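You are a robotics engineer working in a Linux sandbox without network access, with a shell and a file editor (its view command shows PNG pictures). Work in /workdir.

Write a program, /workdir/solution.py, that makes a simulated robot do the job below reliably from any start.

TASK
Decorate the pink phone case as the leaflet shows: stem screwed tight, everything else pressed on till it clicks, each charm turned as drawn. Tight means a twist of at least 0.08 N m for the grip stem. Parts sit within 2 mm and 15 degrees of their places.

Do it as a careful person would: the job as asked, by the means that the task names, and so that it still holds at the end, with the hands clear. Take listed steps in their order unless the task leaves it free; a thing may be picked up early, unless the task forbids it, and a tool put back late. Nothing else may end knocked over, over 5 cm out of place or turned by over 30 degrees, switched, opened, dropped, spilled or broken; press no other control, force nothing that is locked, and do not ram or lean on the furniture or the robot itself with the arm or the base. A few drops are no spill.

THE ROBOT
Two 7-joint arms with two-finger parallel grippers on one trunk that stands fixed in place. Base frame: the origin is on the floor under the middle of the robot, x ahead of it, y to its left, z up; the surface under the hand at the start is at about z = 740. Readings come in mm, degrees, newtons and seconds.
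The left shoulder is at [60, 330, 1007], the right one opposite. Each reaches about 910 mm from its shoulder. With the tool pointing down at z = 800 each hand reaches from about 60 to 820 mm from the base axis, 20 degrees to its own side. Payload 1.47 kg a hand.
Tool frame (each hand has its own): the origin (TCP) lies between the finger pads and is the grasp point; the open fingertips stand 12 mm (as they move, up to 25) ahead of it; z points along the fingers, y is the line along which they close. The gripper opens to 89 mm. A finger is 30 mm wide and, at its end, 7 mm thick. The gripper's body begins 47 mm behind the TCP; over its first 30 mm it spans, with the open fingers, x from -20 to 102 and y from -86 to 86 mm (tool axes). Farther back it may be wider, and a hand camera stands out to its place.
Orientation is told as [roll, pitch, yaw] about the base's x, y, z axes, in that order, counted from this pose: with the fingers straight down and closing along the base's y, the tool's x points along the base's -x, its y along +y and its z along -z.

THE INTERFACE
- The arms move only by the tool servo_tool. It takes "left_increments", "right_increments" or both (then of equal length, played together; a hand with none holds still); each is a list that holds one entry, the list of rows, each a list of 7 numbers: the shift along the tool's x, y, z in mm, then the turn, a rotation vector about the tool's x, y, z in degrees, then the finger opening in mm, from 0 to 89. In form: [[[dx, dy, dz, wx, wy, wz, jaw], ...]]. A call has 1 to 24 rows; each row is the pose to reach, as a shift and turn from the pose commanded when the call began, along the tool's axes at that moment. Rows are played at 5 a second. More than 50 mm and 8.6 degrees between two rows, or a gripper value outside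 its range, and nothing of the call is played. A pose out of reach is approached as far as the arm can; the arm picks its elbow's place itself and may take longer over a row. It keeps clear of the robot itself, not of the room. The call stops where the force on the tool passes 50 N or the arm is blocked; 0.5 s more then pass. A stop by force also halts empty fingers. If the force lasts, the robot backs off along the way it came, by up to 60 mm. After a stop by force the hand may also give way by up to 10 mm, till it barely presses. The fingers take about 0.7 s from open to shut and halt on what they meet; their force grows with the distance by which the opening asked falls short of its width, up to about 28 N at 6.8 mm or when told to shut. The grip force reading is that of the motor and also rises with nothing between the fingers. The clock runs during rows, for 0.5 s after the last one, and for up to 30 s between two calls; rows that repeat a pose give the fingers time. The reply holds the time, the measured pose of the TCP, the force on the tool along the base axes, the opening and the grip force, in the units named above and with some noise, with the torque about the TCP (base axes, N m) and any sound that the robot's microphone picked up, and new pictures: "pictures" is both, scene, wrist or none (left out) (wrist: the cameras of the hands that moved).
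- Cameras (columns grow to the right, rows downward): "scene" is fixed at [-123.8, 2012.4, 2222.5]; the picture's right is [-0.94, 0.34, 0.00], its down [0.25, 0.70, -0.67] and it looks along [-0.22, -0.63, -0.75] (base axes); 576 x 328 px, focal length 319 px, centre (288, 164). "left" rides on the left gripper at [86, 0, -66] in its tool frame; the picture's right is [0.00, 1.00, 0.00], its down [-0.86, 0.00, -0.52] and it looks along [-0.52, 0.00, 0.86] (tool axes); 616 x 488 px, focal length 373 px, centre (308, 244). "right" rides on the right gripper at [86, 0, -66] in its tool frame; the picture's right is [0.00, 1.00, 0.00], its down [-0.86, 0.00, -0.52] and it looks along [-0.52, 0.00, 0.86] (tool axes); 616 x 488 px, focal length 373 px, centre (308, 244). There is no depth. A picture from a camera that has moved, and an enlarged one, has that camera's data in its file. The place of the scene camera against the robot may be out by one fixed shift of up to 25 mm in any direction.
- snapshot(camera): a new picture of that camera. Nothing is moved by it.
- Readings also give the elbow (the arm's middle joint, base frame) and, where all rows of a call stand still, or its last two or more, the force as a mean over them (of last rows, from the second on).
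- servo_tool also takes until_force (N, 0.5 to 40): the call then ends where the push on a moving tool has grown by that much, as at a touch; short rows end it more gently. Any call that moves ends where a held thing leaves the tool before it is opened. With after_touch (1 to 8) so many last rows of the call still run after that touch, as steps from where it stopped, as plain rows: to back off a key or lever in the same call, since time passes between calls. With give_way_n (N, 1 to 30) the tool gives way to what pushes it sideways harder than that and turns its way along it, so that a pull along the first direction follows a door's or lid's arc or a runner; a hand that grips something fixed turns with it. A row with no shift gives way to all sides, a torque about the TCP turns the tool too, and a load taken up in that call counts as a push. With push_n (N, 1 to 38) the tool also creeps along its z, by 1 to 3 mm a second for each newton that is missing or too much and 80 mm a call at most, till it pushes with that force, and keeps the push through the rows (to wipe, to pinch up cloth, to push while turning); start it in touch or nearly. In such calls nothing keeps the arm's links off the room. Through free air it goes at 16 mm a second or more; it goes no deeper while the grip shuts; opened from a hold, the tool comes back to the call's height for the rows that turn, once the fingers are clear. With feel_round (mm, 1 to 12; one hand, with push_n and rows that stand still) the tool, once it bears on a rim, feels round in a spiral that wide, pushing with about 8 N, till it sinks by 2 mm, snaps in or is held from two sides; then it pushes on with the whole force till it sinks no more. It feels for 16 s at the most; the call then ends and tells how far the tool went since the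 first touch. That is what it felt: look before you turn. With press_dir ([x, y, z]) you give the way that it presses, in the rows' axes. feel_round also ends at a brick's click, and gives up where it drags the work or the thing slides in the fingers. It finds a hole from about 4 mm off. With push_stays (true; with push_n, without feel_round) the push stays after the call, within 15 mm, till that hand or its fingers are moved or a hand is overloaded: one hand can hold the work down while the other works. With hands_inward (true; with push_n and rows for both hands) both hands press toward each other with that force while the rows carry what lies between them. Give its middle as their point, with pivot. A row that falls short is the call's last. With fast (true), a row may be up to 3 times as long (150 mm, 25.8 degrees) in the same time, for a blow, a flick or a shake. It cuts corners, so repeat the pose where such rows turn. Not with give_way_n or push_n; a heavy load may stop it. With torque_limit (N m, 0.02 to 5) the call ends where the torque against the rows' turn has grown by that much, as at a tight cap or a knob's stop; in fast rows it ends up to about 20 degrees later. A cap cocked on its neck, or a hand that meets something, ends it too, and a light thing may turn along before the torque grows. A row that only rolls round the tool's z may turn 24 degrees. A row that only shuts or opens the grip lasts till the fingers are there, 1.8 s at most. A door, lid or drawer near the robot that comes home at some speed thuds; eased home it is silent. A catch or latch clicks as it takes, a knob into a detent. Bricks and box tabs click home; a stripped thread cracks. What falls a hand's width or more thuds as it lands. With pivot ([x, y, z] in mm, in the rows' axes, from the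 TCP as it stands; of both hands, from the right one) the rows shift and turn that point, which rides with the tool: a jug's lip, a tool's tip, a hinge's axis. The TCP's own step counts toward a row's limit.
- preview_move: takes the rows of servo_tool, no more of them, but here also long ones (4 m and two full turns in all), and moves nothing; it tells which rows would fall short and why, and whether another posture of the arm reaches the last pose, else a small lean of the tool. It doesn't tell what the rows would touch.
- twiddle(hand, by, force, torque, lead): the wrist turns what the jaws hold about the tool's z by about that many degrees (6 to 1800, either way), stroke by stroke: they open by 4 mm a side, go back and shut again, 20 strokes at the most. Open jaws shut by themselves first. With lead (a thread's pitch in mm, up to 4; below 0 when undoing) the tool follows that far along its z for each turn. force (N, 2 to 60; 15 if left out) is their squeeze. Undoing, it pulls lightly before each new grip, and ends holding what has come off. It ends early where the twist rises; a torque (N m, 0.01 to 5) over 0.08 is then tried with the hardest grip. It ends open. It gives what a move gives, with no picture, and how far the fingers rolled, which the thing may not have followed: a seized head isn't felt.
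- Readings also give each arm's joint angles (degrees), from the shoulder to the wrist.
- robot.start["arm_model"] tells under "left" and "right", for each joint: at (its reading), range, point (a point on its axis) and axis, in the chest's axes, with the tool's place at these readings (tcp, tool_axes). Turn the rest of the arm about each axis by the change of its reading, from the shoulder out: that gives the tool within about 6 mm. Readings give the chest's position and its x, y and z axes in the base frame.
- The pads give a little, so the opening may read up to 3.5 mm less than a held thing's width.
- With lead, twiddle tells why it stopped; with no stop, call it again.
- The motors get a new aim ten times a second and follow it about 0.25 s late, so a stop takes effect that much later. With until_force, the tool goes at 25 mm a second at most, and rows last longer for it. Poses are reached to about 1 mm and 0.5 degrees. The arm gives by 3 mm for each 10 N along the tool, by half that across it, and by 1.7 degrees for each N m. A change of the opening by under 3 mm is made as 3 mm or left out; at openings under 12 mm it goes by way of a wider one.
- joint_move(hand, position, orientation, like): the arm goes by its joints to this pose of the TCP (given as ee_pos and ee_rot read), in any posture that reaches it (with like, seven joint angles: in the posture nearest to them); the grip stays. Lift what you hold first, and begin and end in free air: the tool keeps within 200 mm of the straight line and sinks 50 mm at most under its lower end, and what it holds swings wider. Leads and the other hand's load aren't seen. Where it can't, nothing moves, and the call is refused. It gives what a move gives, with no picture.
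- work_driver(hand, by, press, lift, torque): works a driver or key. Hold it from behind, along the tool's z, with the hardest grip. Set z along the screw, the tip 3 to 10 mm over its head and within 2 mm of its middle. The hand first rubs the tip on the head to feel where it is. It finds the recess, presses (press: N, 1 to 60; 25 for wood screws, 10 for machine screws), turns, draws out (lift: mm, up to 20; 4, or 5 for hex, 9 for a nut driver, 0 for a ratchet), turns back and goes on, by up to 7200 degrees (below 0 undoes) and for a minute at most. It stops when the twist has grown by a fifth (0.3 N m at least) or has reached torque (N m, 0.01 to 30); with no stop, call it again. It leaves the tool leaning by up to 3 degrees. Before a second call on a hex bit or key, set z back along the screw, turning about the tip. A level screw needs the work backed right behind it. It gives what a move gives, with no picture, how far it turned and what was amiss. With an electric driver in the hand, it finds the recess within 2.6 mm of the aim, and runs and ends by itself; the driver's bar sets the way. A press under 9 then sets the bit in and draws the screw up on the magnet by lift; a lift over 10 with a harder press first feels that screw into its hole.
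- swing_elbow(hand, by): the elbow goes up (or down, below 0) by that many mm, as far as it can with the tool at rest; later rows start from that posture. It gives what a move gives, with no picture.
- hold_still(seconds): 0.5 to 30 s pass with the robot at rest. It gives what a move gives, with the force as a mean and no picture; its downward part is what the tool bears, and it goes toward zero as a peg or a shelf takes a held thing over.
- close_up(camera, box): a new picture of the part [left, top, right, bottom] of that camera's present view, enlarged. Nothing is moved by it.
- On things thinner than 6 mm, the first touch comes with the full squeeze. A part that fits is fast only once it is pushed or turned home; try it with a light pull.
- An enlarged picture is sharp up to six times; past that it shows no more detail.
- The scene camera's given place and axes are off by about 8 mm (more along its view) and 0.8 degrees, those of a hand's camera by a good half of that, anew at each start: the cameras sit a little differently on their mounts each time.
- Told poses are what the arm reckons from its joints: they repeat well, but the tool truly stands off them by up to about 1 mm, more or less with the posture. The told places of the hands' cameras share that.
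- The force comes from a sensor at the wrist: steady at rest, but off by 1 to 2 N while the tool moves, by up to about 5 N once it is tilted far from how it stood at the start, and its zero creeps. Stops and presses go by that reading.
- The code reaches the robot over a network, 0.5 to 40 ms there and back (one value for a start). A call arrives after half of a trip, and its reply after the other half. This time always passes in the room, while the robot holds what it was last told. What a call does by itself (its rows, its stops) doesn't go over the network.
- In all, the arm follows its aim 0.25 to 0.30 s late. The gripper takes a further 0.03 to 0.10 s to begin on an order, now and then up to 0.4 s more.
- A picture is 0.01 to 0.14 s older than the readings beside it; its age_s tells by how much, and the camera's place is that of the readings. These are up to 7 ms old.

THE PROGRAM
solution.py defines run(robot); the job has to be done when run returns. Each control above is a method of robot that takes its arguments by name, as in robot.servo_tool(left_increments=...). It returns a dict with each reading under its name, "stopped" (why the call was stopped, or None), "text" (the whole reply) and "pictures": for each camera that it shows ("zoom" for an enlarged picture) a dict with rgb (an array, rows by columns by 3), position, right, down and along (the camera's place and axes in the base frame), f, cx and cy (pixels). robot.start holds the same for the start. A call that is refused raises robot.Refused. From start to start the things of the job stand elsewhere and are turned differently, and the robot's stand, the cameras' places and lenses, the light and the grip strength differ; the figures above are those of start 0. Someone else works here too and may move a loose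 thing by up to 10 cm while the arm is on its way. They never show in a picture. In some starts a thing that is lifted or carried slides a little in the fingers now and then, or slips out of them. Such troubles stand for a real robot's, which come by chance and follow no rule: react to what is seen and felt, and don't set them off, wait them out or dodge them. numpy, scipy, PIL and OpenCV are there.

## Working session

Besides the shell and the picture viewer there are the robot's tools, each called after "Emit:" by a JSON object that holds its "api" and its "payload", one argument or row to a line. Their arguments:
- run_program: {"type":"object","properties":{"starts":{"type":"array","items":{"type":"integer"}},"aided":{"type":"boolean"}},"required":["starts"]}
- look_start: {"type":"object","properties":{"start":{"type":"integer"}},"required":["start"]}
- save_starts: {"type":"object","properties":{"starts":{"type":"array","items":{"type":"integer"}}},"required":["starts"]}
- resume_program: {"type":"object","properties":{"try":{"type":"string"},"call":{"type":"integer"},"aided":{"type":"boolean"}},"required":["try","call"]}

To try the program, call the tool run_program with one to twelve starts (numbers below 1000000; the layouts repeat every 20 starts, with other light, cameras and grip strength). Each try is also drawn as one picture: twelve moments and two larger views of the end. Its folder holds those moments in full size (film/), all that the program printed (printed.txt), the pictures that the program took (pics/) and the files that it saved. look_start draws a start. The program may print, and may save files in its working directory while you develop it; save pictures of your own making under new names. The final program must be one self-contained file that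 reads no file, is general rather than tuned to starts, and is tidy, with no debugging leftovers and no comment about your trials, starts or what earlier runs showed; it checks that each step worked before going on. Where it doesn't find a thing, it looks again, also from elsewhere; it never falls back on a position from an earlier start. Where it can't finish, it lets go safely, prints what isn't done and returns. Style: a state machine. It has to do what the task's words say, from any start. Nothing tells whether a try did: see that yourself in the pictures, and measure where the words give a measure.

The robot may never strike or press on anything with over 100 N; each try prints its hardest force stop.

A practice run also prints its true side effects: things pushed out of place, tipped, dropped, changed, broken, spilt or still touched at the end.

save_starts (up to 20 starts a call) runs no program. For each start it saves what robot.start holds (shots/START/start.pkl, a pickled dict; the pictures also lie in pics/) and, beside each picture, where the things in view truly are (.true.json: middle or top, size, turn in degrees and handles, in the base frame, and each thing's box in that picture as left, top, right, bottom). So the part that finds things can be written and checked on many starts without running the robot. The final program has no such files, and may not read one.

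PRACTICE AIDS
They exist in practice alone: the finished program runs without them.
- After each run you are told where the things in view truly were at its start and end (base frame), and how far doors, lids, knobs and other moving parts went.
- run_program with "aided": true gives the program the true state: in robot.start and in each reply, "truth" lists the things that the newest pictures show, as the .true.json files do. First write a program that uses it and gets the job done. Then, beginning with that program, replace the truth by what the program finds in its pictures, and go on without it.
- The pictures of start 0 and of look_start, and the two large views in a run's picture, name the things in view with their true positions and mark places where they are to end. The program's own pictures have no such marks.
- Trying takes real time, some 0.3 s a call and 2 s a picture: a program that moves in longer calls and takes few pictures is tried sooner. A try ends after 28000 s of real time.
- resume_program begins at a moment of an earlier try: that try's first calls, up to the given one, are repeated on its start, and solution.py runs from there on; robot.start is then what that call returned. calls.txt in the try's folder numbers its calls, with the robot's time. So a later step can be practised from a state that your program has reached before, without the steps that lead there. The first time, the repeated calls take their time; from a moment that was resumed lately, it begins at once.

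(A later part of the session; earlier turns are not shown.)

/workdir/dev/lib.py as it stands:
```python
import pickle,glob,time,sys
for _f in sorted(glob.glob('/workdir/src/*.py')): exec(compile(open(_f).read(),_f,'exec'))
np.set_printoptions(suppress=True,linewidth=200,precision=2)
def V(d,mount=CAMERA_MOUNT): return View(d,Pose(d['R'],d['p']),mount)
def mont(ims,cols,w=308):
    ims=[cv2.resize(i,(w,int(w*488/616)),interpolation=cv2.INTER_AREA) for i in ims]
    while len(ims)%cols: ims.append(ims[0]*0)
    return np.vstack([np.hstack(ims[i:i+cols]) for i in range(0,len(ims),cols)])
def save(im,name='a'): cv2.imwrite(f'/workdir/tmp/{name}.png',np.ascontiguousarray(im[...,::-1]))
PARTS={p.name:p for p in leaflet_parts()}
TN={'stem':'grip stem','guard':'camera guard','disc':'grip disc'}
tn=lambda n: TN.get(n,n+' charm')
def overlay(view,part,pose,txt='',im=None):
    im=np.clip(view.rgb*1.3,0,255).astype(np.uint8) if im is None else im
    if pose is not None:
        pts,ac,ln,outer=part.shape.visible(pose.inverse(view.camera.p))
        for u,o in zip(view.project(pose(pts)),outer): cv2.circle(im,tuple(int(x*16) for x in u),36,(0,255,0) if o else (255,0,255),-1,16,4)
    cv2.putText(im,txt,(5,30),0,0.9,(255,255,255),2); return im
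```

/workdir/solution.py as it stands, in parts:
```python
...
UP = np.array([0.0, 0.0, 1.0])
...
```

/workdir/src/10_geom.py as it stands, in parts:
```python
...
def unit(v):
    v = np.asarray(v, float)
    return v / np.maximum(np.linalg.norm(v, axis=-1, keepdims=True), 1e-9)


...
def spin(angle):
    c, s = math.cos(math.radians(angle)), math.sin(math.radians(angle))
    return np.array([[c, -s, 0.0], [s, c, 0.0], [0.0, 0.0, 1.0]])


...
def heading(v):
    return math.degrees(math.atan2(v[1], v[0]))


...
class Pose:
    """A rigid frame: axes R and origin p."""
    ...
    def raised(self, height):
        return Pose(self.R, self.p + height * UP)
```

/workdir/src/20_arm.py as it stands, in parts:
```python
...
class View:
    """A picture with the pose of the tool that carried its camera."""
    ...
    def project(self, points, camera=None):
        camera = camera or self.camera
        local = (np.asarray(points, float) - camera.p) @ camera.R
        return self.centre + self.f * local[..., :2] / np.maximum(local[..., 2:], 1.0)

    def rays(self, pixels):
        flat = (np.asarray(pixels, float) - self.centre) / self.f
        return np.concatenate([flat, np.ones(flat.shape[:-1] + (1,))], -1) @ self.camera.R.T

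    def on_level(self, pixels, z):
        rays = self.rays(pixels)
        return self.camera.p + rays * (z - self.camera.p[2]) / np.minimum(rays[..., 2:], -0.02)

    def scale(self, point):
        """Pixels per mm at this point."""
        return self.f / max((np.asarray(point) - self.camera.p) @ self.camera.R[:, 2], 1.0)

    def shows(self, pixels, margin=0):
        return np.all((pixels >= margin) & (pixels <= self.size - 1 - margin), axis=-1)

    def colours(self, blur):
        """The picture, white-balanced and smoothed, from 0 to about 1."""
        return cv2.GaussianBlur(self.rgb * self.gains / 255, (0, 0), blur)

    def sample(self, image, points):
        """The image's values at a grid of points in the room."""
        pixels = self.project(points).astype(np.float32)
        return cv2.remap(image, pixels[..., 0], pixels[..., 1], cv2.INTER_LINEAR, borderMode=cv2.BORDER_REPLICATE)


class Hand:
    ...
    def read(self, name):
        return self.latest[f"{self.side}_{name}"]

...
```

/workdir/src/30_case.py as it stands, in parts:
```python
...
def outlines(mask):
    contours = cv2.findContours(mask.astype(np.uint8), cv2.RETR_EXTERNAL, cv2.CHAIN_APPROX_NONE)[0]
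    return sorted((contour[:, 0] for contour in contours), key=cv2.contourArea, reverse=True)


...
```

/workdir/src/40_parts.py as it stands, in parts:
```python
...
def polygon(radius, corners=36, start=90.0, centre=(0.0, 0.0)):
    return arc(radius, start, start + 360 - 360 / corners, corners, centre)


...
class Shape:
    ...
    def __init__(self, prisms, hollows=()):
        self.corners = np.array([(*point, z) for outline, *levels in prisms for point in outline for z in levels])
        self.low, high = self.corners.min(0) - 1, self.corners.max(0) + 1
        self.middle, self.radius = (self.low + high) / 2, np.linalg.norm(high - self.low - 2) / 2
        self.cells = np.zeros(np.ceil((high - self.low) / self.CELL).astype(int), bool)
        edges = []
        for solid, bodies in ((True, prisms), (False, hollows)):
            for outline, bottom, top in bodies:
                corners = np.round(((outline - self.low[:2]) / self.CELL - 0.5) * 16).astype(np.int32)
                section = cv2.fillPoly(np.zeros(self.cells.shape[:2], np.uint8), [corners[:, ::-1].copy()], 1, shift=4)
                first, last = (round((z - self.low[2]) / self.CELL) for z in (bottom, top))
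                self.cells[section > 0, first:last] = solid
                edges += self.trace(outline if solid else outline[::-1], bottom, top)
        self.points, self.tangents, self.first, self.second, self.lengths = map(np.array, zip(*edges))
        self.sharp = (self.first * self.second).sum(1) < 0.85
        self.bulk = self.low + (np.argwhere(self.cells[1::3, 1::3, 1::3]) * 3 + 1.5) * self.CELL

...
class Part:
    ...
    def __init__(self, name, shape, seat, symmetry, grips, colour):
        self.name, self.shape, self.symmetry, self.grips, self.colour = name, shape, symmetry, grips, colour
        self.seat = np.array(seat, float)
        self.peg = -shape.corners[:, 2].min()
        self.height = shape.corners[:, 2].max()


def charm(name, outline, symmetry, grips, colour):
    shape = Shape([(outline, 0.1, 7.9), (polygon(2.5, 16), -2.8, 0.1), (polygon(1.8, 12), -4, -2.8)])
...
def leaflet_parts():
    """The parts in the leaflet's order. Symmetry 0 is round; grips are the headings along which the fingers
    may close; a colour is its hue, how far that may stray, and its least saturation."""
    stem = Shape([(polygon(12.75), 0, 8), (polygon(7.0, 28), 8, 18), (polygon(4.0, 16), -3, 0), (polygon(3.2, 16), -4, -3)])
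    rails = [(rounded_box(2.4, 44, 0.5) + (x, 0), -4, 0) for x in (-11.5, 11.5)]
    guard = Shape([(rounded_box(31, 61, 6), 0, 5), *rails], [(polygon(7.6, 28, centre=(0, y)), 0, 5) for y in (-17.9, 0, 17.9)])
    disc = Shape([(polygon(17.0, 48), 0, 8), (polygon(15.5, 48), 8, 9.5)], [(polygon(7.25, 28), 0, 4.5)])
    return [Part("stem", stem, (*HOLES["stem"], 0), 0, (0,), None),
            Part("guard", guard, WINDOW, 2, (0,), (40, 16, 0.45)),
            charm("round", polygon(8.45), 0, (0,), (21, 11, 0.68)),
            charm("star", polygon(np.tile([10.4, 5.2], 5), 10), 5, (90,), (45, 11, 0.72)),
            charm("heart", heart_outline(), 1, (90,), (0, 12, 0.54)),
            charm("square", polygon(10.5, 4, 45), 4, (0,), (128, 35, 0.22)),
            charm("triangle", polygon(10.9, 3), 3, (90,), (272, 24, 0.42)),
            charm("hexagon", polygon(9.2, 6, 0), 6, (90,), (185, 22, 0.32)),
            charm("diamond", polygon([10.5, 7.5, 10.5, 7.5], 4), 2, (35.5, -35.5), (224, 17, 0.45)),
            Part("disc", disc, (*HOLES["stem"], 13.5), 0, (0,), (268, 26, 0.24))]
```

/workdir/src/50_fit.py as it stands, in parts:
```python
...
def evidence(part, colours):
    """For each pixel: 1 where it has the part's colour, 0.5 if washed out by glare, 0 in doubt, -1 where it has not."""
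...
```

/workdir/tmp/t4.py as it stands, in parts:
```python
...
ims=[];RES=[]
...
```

View /workdir/tmp/a.png

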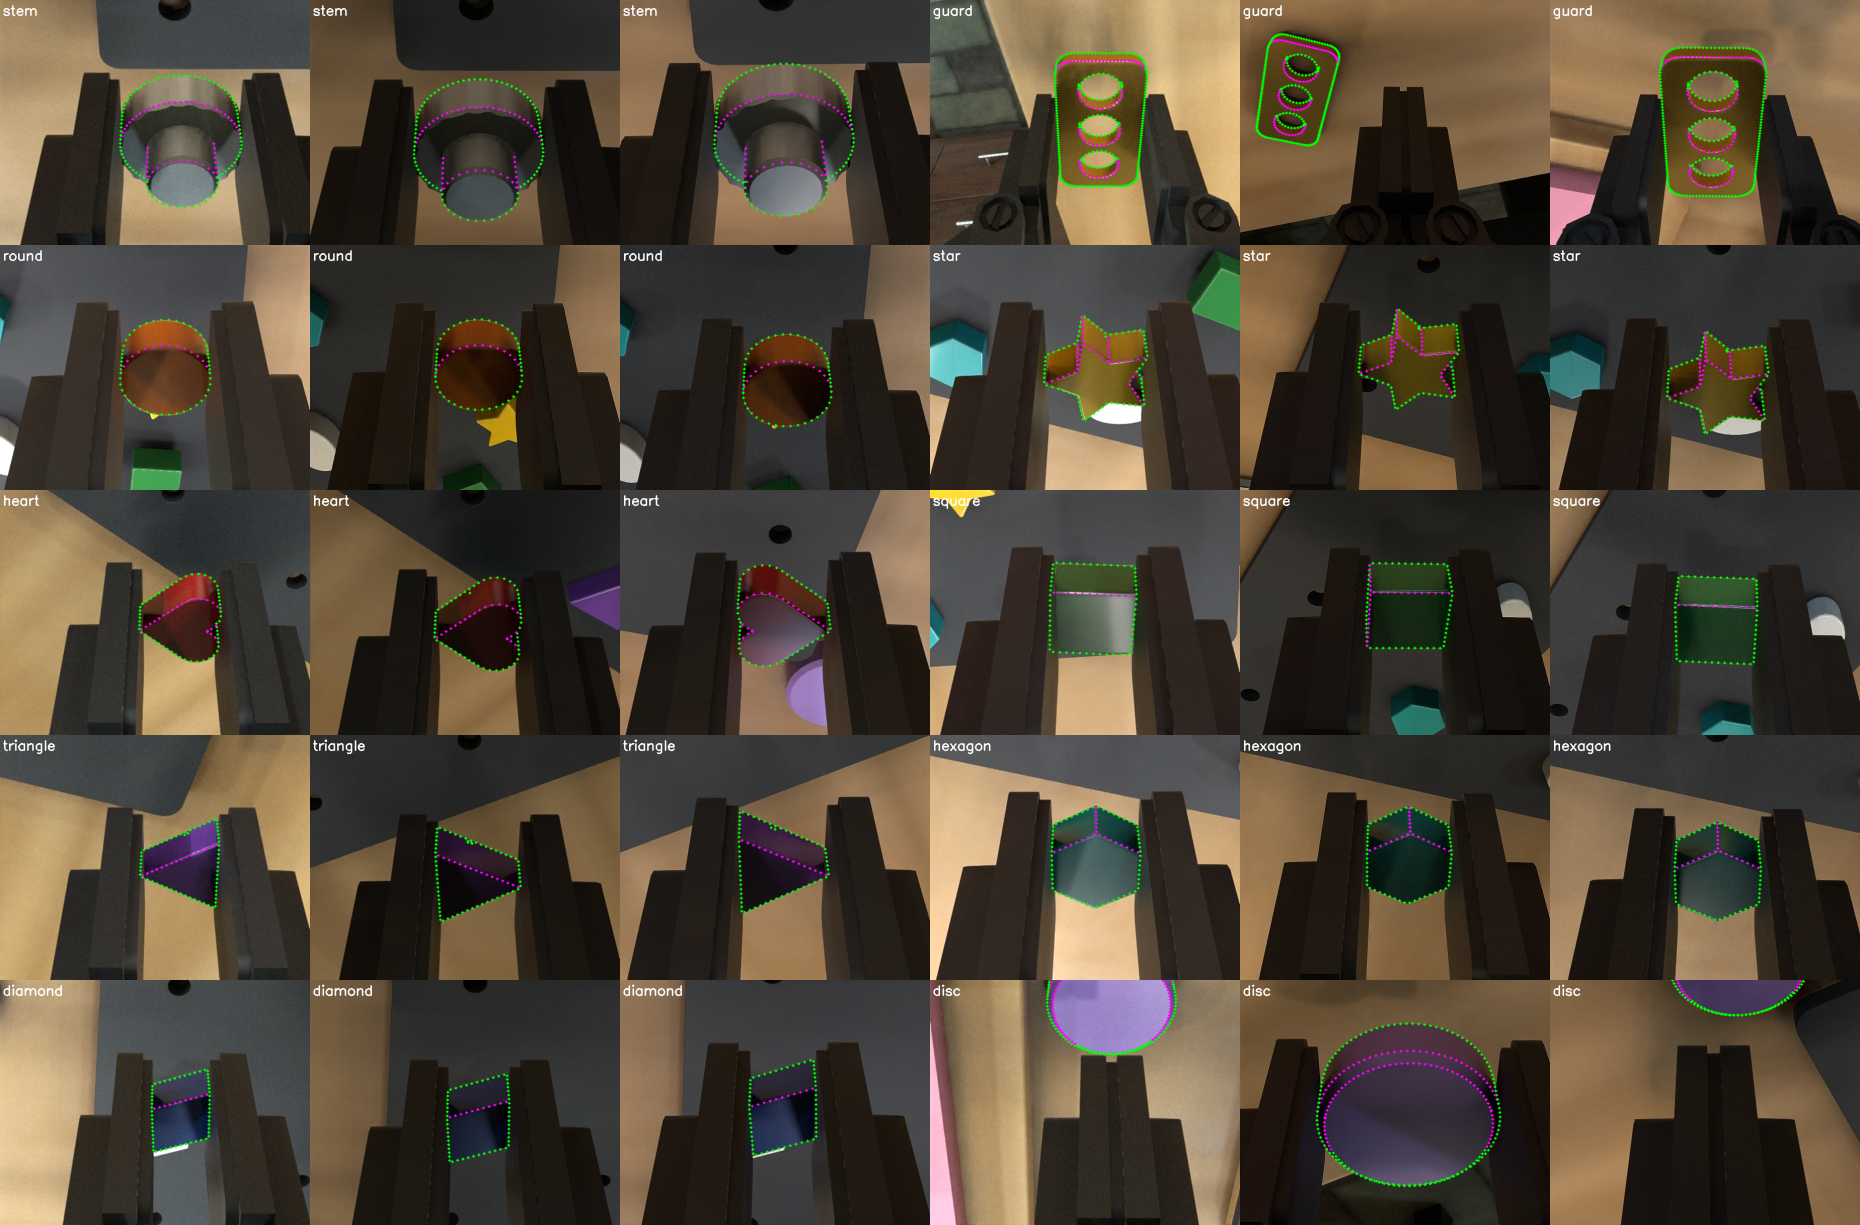

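```bash
cd /workdir
cat > tmp/t8.py <<'E'
exec(open('dev/lib.py').read())
CAL=pickle.load(open('tmp/cal.pkl','rb'))
f='runs/014_start36/data.pkl'; D=pickle.load(open(f,'rb')); ims=[]
for d,z in ((D['survey'][0],752),(D['survey2'][1],752),(D['survey2'][0],756),(D['survey2'][0],740)):
    c=CAL[f,d['side']]; v=View(d,Pose(d['R'],d['p']),Pose(c[0],c[1]),c[4]); C=Pose(c[2],c[3])
    S=2 if z>740 else 1
    U,W=np.meshgrid(np.arange(-470,470)/S,np.arange(260,-260,-1)/S)
    im=np.clip(v.sample(v.colours(.3),C(np.dstack([U,W,U*0+z-769])))*255,0,255).astype(np.uint8)
    for k in range(10,940,20):
        for l in range(0,520,20): cv2.circle(im,(k,l),1,(0,0,255) if (k-470)%100 and (l-260)%100 else (0,255,0),-1)
    ims.append(im)
save(np.vstack([np.hstack(ims[:2]),np.hstack(ims[2:])]))
E
python tmp/t8.py
```

```text
(no output)
```

View /workdir/tmp/a.png

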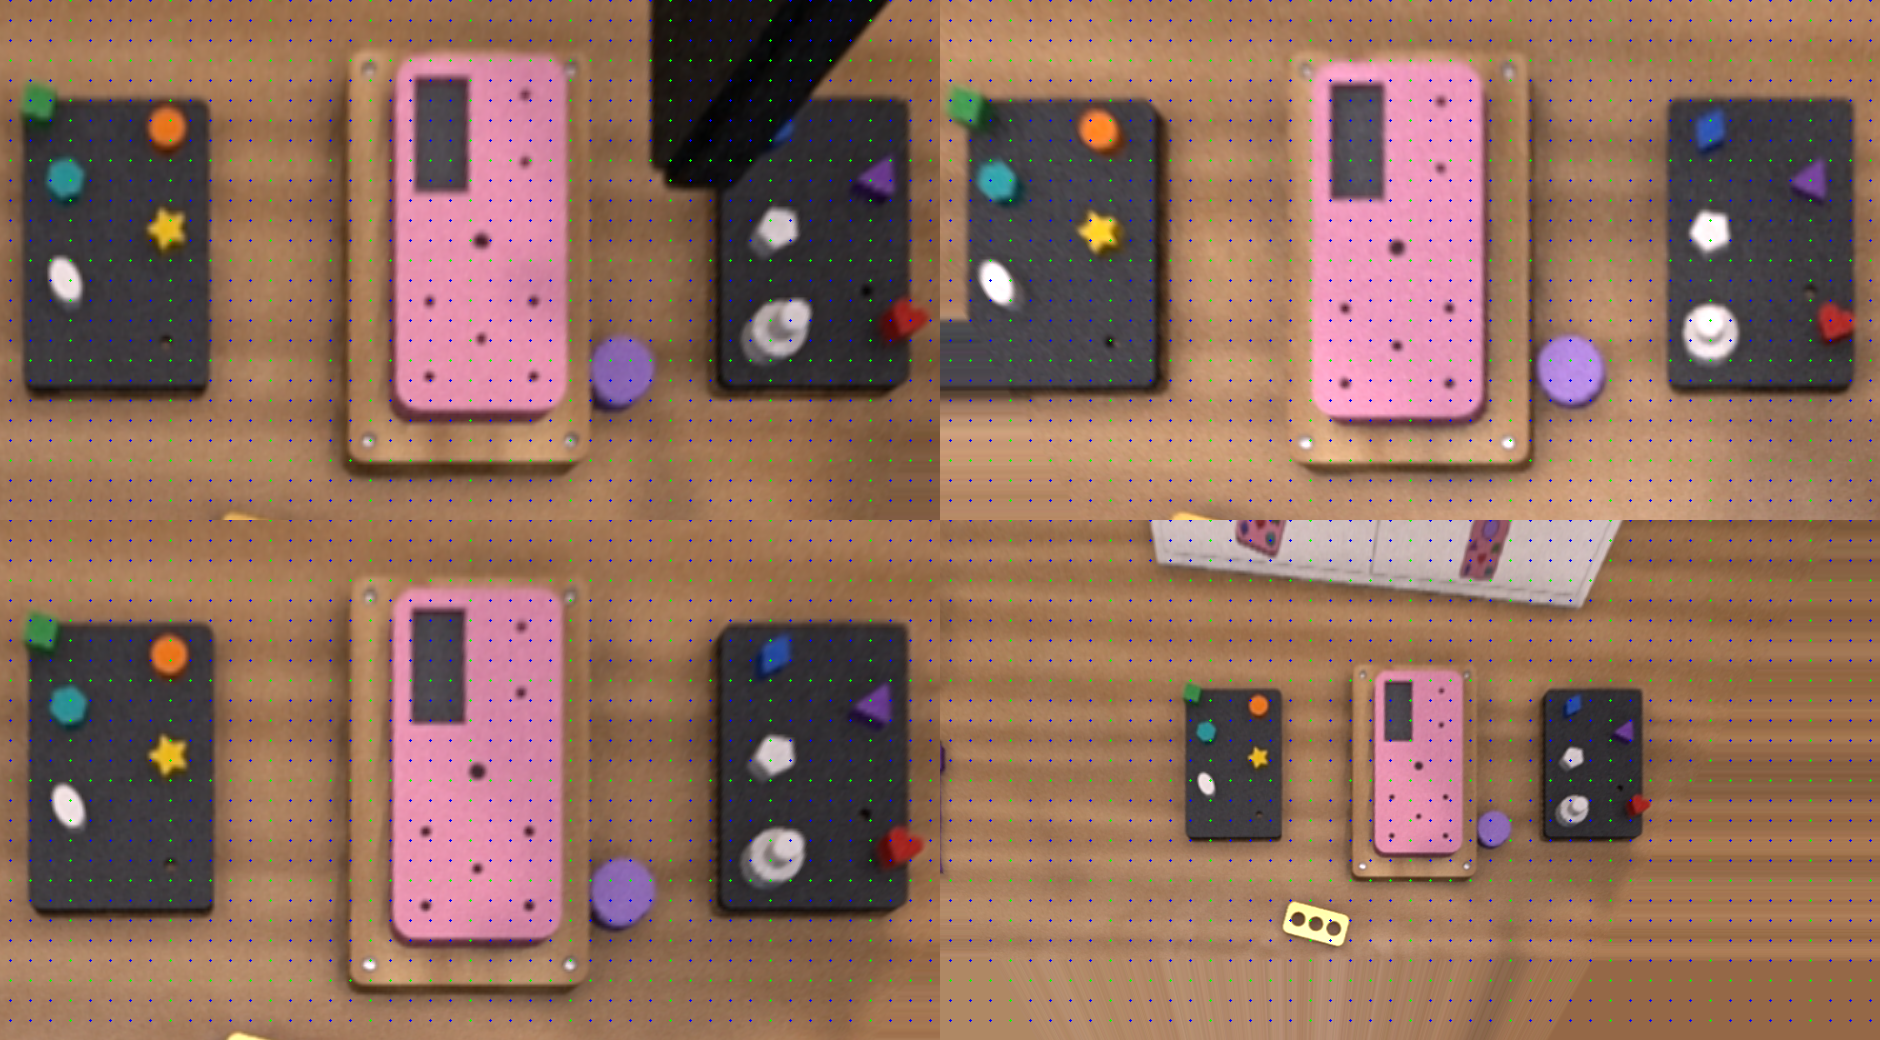

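```bash
cd /workdir && cat > src/60_bench.py <<'E'


# ---------------------------------------------------------------- what stands on the table

JIG_SIZE, JIG_HEIGHT = np.array([120.0, 204.0]), 16.0
TRAY_AREA, TRAY_HEIGHT = 90.0 * 140.0, 12.0
LEAFLET_DEPTH, LEAFLET_HEIGHT = 185.0, 265.0


class Block:
    """A convex obstacle round some points: twelve walls, the first two along the axes given, and a top."""

    def __init__(self, points, axes=np.eye(3), slope=None):
        self.normals = np.vstack([np.c_[polygon(1.0, 12, heading(axes[:, 0])), np.zeros(12)], UP, UP if slope is None else slope])
        self.levels = (np.asarray(points) @ self.normals.T).max(0)

    @classmethod
    def box(cls, pose, size):
        return cls(pose(np.array([(1, 1, 0), (-1, 1, 0), (-1, -1, 0), (1, -1, 0)]) * [*size, 0] / 2), pose.R)

    @classmethod
    def post(cls, top, radius):
        return cls(top + np.c_[polygon(radius, 12), np.zeros(12)])

    def distance(self, points):
        return (points @ self.normals.T - self.levels).max(-1)


def finger_free(view):
    """Where in a whole picture the wide-open fingers are sure not to be."""
    rows, columns = np.indices(view.rgb.shape[:2])
    return (rows < view.centre[1] + 0.13 * view.f) | (np.abs(columns - view.centre[0]) < 0.28 * view.f)


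def paper_outlines(view, table):
    """The outlines of large white sheets."""
    _, saturation, value = np.moveaxis(cv2.cvtColor(view.colours(0.8), cv2.COLOR_RGB2HSV), -1, 0)
    white = cv2.morphologyEx(((saturation < 0.22) & (value > 0.45)).astype(np.uint8), cv2.MORPH_CLOSE, np.ones((5, 5)))
    return [outline for outline in outlines(white)[:6]
            if cv2.contourArea(view.on_level(cv2.convexHull(outline)[:, 0], table)[:, :2].astype(np.float32)) > 4000]


def leaflet_block(view, outline, table):
    """The leaning leaflet behind the straight foot of this outline, or None."""
    points = view.on_level(outline[view.shows(outline, 3)], table)
    points = points[np.linalg.norm(points - view.camera.p, axis=1) < 900]
    best = (0, None, None)
    for yaw in np.arange(-45, 45, 0.5):
        depths = points @ spin(yaw)[:, 0]
        if len(depths) > 40:
            foot = np.percentile(depths, 4)
            best = max(best, ((np.abs(depths - foot) < 2.5).sum(), yaw, foot), key=lambda line: line[0])
    count, yaw, foot = best
    if count < 40:
        return None
    axes = spin(yaw)
    span = (points @ axes)[np.abs(points @ axes[:, 0] - foot) < 4, 1]
    corners = [(foot + depth, side, table + height) for side in (span.min() - 5, span.max() + 5)
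               for depth, height in ((0, 0), (LEAFLET_DEPTH, LEAFLET_HEIGHT), (LEAFLET_DEPTH + 30, 0))]
    return Block(corners @ axes.T, axes, axes @ unit([-LEAFLET_HEIGHT, 0, LEAFLET_DEPTH]))


def patches(view, part, table, papers):
    """Patches of the part's colour that lie off the papers: (place, area in mm2, mean evidence)."""
    belief = evidence(part, view.colours(0.7))
    mask = (belief > 0.2).astype(np.uint8)
    for outline in papers:
        cv2.fillConvexPoly(mask, cv2.convexHull(outline), 0)
    count, labels, stats, centres = cv2.connectedComponentsWithStats(cv2.morphologyEx(mask, cv2.MORPH_OPEN, np.ones((2, 2))))
    found = []
    for k in np.flatnonzero(stats[1:, cv2.CC_STAT_AREA] > 20) + 1:
        place = view.on_level(centres[k] - 0.5, table + 15)
        area = stats[k, cv2.CC_STAT_AREA] / view.scale(place) ** 2 / np.linalg.norm(view.rays(centres[k]))
        if np.linalg.norm(place - view.camera.p) < 750 and place[0] > 120:
            found.append((place, area, belief[labels == k].mean()))
    return found


class Bench:
    """What is known of the table: the case, the fixed obstacles, and where the parts are or may be."""

    def __init__(self, case, parts):
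        self.case, self.parts = case, parts
        self.leaflets, self.trays, self.spares = [], [], []
        self.spots = {part: [] for part in parts}
        self.poses, self.seated = {}, []

    @property
    def table(self):
        return self.case.p[2] - CASE_ABOVE_TABLE

    def see_leaflets(self, views):
        blocks = [leaflet_block(view, outline, self.table) for view in views for outline in paper_outlines(view, self.table)]
        self.leaflets = [block for block in blocks if block]

    def see_trays(self, views):
        level = self.table + TRAY_HEIGHT
        grid = np.moveaxis(np.mgrid[150:950:2.0, -650:650:2.0, level:level + 1][..., 0], 0, -1)
        dark, seen = np.zeros((2, *grid.shape[:2]))
        for view in views:
            _, saturation, value = np.moveaxis(cv2.cvtColor(view.colours(0.8), cv2.COLOR_RGB2HSV), -1, 0)
            shown = view.shows(view.project(grid)) * view.sample(finger_free(view).astype(np.float32), grid)
            dark += shown * view.sample(((value < 0.5) & (saturation < 0.28)).astype(np.float32), grid)
            seen += shown
        self.trays = []
        for outline in outlines(dark > 0.55 * seen + 0.01)[:12]:
            centre, size, yaw = cv2.minAreaRect(grid[outline[:, 1], outline[:, 0], :2].astype(np.float32))
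            if 0.5 < size[0] * size[1] / TRAY_AREA < 1.4:
                self.trays.append(Block.box(Pose(spin(yaw), [*centre, level]), np.add(size, 2)))

    def see_parts(self, views, parts):
        """Lists for each part the places where it may lie, the likeliest first."""
        papers = [paper_outlines(view, self.table) for view in views]
        for part in parts:
            groups = []
            for view, paper in zip(views, papers):
                for place, area, belief in patches(view, part, self.table, paper):
                    group = next((g for g in groups if np.linalg.norm(g[0][0] - place) < 16), None)
                    groups.append([(place, area, belief)]) if group is None else group.append((place, area, belief))
            rated = []
            for group in groups:
                places, areas, beliefs = map(np.array, zip(*group))
                place, odd = np.average(places, 0, areas), np.abs(np.log(areas / (1.25 * part.footprint))).min()
                if odd < 1.3:
                    rated.append((odd - beliefs.max() - 0.1 * min(len(group), 3) + np.linalg.norm(place - self.case.p) / 600, place))
            self.spots[part] = [place for _, place in sorted(rated, key=lambda pair: pair[0])]
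            self.poses.pop(part, None)

    def seat(self, part):
        return Pose(self.case.R, self.case(part.seat))

    def blocks(self, without=None):
        """All obstacles but one part."""
        blocks = [Block.box(Pose(np.eye(3), [0, 0, self.table]), (9000, 9000)), Block.box(self.case, CASE_SIZE),
                  Block.box(self.case.raised(JIG_HEIGHT - CASE_ABOVE_TABLE), JIG_SIZE), *self.trays, *self.leaflets]
        blocks += [Block.post(place + 7 * UP, 11) for place in self.spares]
        for part in self.parts:
            pose = self.seat(part) if part in self.seated else self.poses.get(part)
            if part is not without and pose:
                blocks += [Block(pose(corners), pose.R) for corners in part.shape.pieces]
            elif part is not without and self.spots[part]:
                blocks.append(Block.post(self.spots[part][0] + (part.height + 1) * UP, part.span + 2))
        return blocks
E
python - <<'E'
s=open('/workdir/src/40_parts.py').read()
s=s.replace('''        self.corners = np.array([(*point, z) for outline, *levels in prisms for point in outline for z in levels])
''','''        self.pieces = [np.array([(*point, z) for point in outline for z in levels]) for outline, *levels in prisms]
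        self.corners = np.vstack(self.pieces)
''')
s=s.replace('''        self.height = shape.corners[:, 2].max()
''','''        self.height = shape.corners[:, 2].max()
        self.span = np.linalg.norm(shape.corners[:, :2], axis=1).max()
        self.footprint = shape.cells.any(2).sum() * shape.CELL ** 2
''')
s=s.replace("(40, 16, 0.45)","(43, 19, 0.45)")
open('/workdir/src/40_parts.py','w').write(s)
E
cat > tmp/t9.py <<'E'
exec(open('dev/lib.py').read())
CAL=pickle.load(open('tmp/cal.pkl','rb')); ims=[]
for f in sorted(glob.glob('runs/01[45]*/data.pkl')):
    D=pickle.load(open(f,'rb')); vs=[]; T={}
    for d in D['survey']+D.get('survey2',[]):
        c=CAL[f,d['side']]; vs.append(View(d,Pose(d['R'],d['p']),Pose(c[0],c[1]),c[4])); T.update(d['truth'])
    t0=time.time(); B=Bench(Pose(c[2],c[3]),list(PARTS.values())); B.see_leaflets(vs); B.see_trays(vs); B.see_parts(vs,B.parts)
    o=[]
    for p in B.parts:
        if tn(p.name) not in T: o.append(p.name+':unseen%d'%len(B.spots[p])); continue
        e=[np.linalg.norm((s-T[tn(p.name)]['centre'])[:2]) for s in B.spots[p]]
        if not e or e[0]>5: o.append(f"{p.name}:{np.round(e)}")
        elif len(e)>1 and p.name!='stem': o.append(f"{p.name}+{len(e)-1}")
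    L=T['leaflet']; n=spin(L['yaw'])[:,1]; foot=n@L['centre']-96.5
    print(f[5:17],'%.1fs'%(time.time()-t0),'stemspots',len(B.spots[PARTS['stem']]),o,'trays',[((b.levels[:12]-b.normals[:12]@(B.case.p+[10,175*np.sign(b.levels[:12]@b.normals[:12,1]/6-B.case.p[1]),0]))[::3]).round().tolist() for b in B.trays])
    print('     leaf truth',L['yaw']+90,round(foot),[(heading(b.normals[0]).__round__(1),round(-b.levels[6]),round(b.levels[3]+b.levels[9])) for b in B.leaflets])
E
python tmp/t9.py
```

```text
Traceback (most recent call last):
  File "/workdir/tmp/t9.py", line 14, in <module>
    L=T['leaflet']; n=spin(L['yaw'])[:,1]; foot=n@L['centre']-96.5
      ~^^^^^^^^^^^
KeyError: 'leaflet'
```

```bash
cd /workdir && sed -i "s/L=T\['leaflet'\]/L=D['truth'].get('leaflet',dict(yaw=0,centre=[0,0,0]))/" tmp/t9.py && python tmp/t9.py
```

```text
014_start18/ 0.6s stemspots 5 ['guard+8', 'round:[  8. 522.]', 'star+18', 'square:[  7. 458. 410.]', 'triangle:[  7. 656. 703. 176.]', 'hexagon:[5.]', 'diamond+3', 'disc:[  9. 178. 702.]'] trays [[70.0, 46.0, 74.0, 48.0], [46.0, 74.0, 48.0, 70.0]]
     leaf truth -11.0 784 [(-11.0, 792, 376), (-11.0, 789, 200), (-11.0, 792, 434), (-2.5, 886, 94), (-10.5, 790, 432)]
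014_start19/ 0.7s stemspots 3 ['stem:[  5.  55. 354.]', 'guard+10', 'round+2', 'star:[  6. 396. 116. 113. 536. 384. 317. 205. 708. 605. 339. 250. 364. 357. 332. 318. 518. 232. 311. 261. 300. 230. 669. 291.]', 'heart:[  7. 198. 174.]', 'square:[  7. 410.]', 'triangle+3', 'hexagon:[6.]', 'disc:[  9. 148. 599.]'] trays [[46.0, 74.0, 48.0, 70.0], [46.0, 74.0, 48.0, 72.0]]
     leaf truth -4.0 837 [(-3.5, 846, 353), (-4.0, 846, 198), (-3.5, 845, 433), (-3.5, 846, 433)]
014_start22/ 0.5s stemspots 7 ['star+1', 'heart+2', 'triangle+3', 'disc+3'] trays [[48.0, 74.0, 46.0, 70.0], [70.0, 48.0, 74.0, 48.0], [-460.0, -222.0, 529.0, 375.0]]
     leaf truth -14.0 638 [(-14.0, 642, 292), (-13.5, 642, 147), (-1.5, 986, 168), (-14.5, 641, 305), (-14.0, 641, 434), (-0.5, 997, 193), (-14.5, 640, 437)]
014_start24/ 0.6s stemspots 3 ['guard:[   5.  450.  708.  639.  854.  298.  913.  961.  639.  769. 1020.]', 'round+3', 'star:[  7. 314. 304. 295. 347. 362. 330. 372. 564. 351. 551.]', 'heart+2', 'triangle+3', 'hexagon:[6.]', 'disc:[  6. 221. 820.]'] trays [[48.0, 74.0, 48.0, 70.0], [48.0, 74.0, 48.0, 72.0]]
     leaf truth -8.0 749 [(-8.0, 756, 419), (-10.0, 751, 127), (-8.0, 757, 134), (-8.0, 755, 430), (-8.5, 753, 435)]
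014_start29/ 0.5s stemspots 7 ['guard:[  7. 374. 263. 438. 321. 756. 364. 291. 283. 663.]', 'round+2', 'star+10', 'heart+2', 'square+3', 'triangle:[  6. 655. 703.  77.  93.]', 'diamond+4', 'disc:[  9. 834.  94. 837.]'] trays [[48.0, 74.0, 46.0, 70.0], [46.0, 74.0, 46.0, 72.0], [378.0, 364.0, -236.0, -262.0], [182.0, 364.0, -66.0, -278.0]]
     leaf truth -2.0 765 [(-2.0, 770, 325), (-1.5, 839, 96), (-3.0, 771, 214), (-3.0, 766, 105), (-2.5, 768, 431), (-1.5, 840, 128), (-2.0, 770, 427)]
014_start3/d 0.5s stemspots 4 ['guard+1', 'star+1', 'heart+2', 'triangle:[  5. 287.]', 'disc+1'] trays [[46.0, 74.0, 48.0, 68.0], [48.0, 74.0, 46.0, 70.0], [-176.0, -430.0, 336.0, 500.0]]
     leaf truth 18.0 618 [(18.0, 621, 432), (18.5, 618, 191), (17.5, 621, 124), (18.0, 621, 433), (18.0, 621, 361)]
014_start36/ 0.5s stemspots 5 ['guard+9', 'star+13', 'heart:[8.]', 'square+1', 'triangle+3', 'disc+3'] trays [[48.0, 73.0, 48.0, 69.0], [46.0, 71.0, 48.0, 71.0], [324.0, 359.0, -178.0, -271.0], [-76.0, 357.0, 262.0, -273.0], [120.0, 359.0, -14.0, -273.0], [402.0, -63.0, -314.0, 213.0]]
     leaf truth -6.0 767 [(-5.5, 775, 360), (2.5, 880, 103), (-6.0, 770, 235), (-5.5, 775, 436), (-6.0, 771, 433)]
014_start8/d 0.5s stemspots 10 ['guard:[  7. 509. 486.]', 'round+2', 'heart+1', 'triangle:[  5. 658. 705.  88. 737.]', 'disc:[  8. 690.  93. 681. 700.]'] trays [[46.0, 75.0, 48.0, 69.0], [46.0, 75.0, 48.0, 67.0], [416.0, -65.0, -312.0, 207.0]]
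     leaf truth 4.0 696 [(3.5, 702, 272), (1.0, 772, 88), (0.5, 714, 85), (3.5, 701, 247), (3.5, 700, 108), (3.0, 701, 434), (3.5, 702, 434)]
015_start26/ 0.3s stemspots 4 ['guard+4', 'star+19', 'heart+1', 'square:[  5. 419.]', 'triangle+4', 'disc:[  9. 633. 593.]'] trays [[48.0, 76.0, 46.0, 70.0], [68.0, 46.0, 76.0, 48.0], [-87.0, 365.0, 255.0, -271.0], [308.0, 352.0, -170.0, -268.0], [112.0, 354.0, -8.0, -268.0]]
     leaf truth 10.0 771 [(10.5, 773, 341), (10.0, 773, 216), (9.5, 771, 97)]
015_start30/ 0.3s stemspots 5 ['guard+6', 'round+1', 'star:[  7. 150. 348. 284. 253. 655. 259.]', 'square+1', 'triangle+4', 'disc+3'] trays [[71.0, 49.0, 75.0, 47.0], [55.0, 311.0, 247.0, -253.0], [49.0, 75.0, 47.0, 69.0], [-105.0, 311.0, 239.0, -257.0]]
     leaf truth 9.0 686 [(9.0, 691, 215), (10.0, 687, 129), (-2.0, 783, 104), (9.0, 691, 333)]
015_start33/ 0.3s stemspots 7 ['guard+1', 'heart+1', 'square+1', 'triangle+5', 'disc+3'] trays [[47.0, 75.0, 47.0, 69.0], [47.0, 75.0, 47.0, 69.0], [451.0, 113.0, -425.0, 181.0]]
     leaf truth 19.0 660 [(18.5, 664, 349), (1.0, 768, 124), (18.5, 663, 230), (18.5, 663, 141)]
015_start34/ 0.3s stemspots 5 ['guard+9', 'round:[5.]', 'star+2', 'triangle:[  6. 659. 707. 140.]', 'disc:[  6. 142. 818. 750.]'] trays [[70.0, 47.0, 76.0, 47.0], [47.0, 76.0, 47.0, 68.0], [15.0, 310.0, 279.0, -254.0], [-254.0, 178.0, 313.0, -54.0]]
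     leaf truth 3.0 741 [(3.0, 744, 234), (1.0, 749, 87), (2.0, 746, 289)]
015_start37/ 0.3s stemspots 8 ['guard:[  7. 316. 372. 337. 429. 708. 283. 280.]', 'star+1', 'heart+2', 'square+2', 'triangle+2', 'disc+3'] trays [[68.0, 48.0, 74.0, 46.0], [48.0, 74.0, 46.0, 70.0], [74.0, 302.0, 184.0, -254.0], [362.0, 316.0, -232.0, -256.0], [-30.0, 316.0, 248.0, -256.0]]
     leaf truth -6.0 666 [(-6.0, 671, 350), (1.0, 818, 142), (-6.5, 669, 203), (-6.5, 668, 119)]
015_start7/d 0.2s stemspots 5 ['guard+1', 'star:[6.]', 'heart+2', 'triangle:[  6. 705. 659.]', 'disc+4'] trays [[46.0, 74.0, 48.0, 72.0], [48.0, 74.0, 48.0, 70.0], [102.0, -428.0, 290.0, 450.0]]
     leaf truth -5.0 608 [(-4.5, 615, 436), (-4.5, 613, 321)]
```

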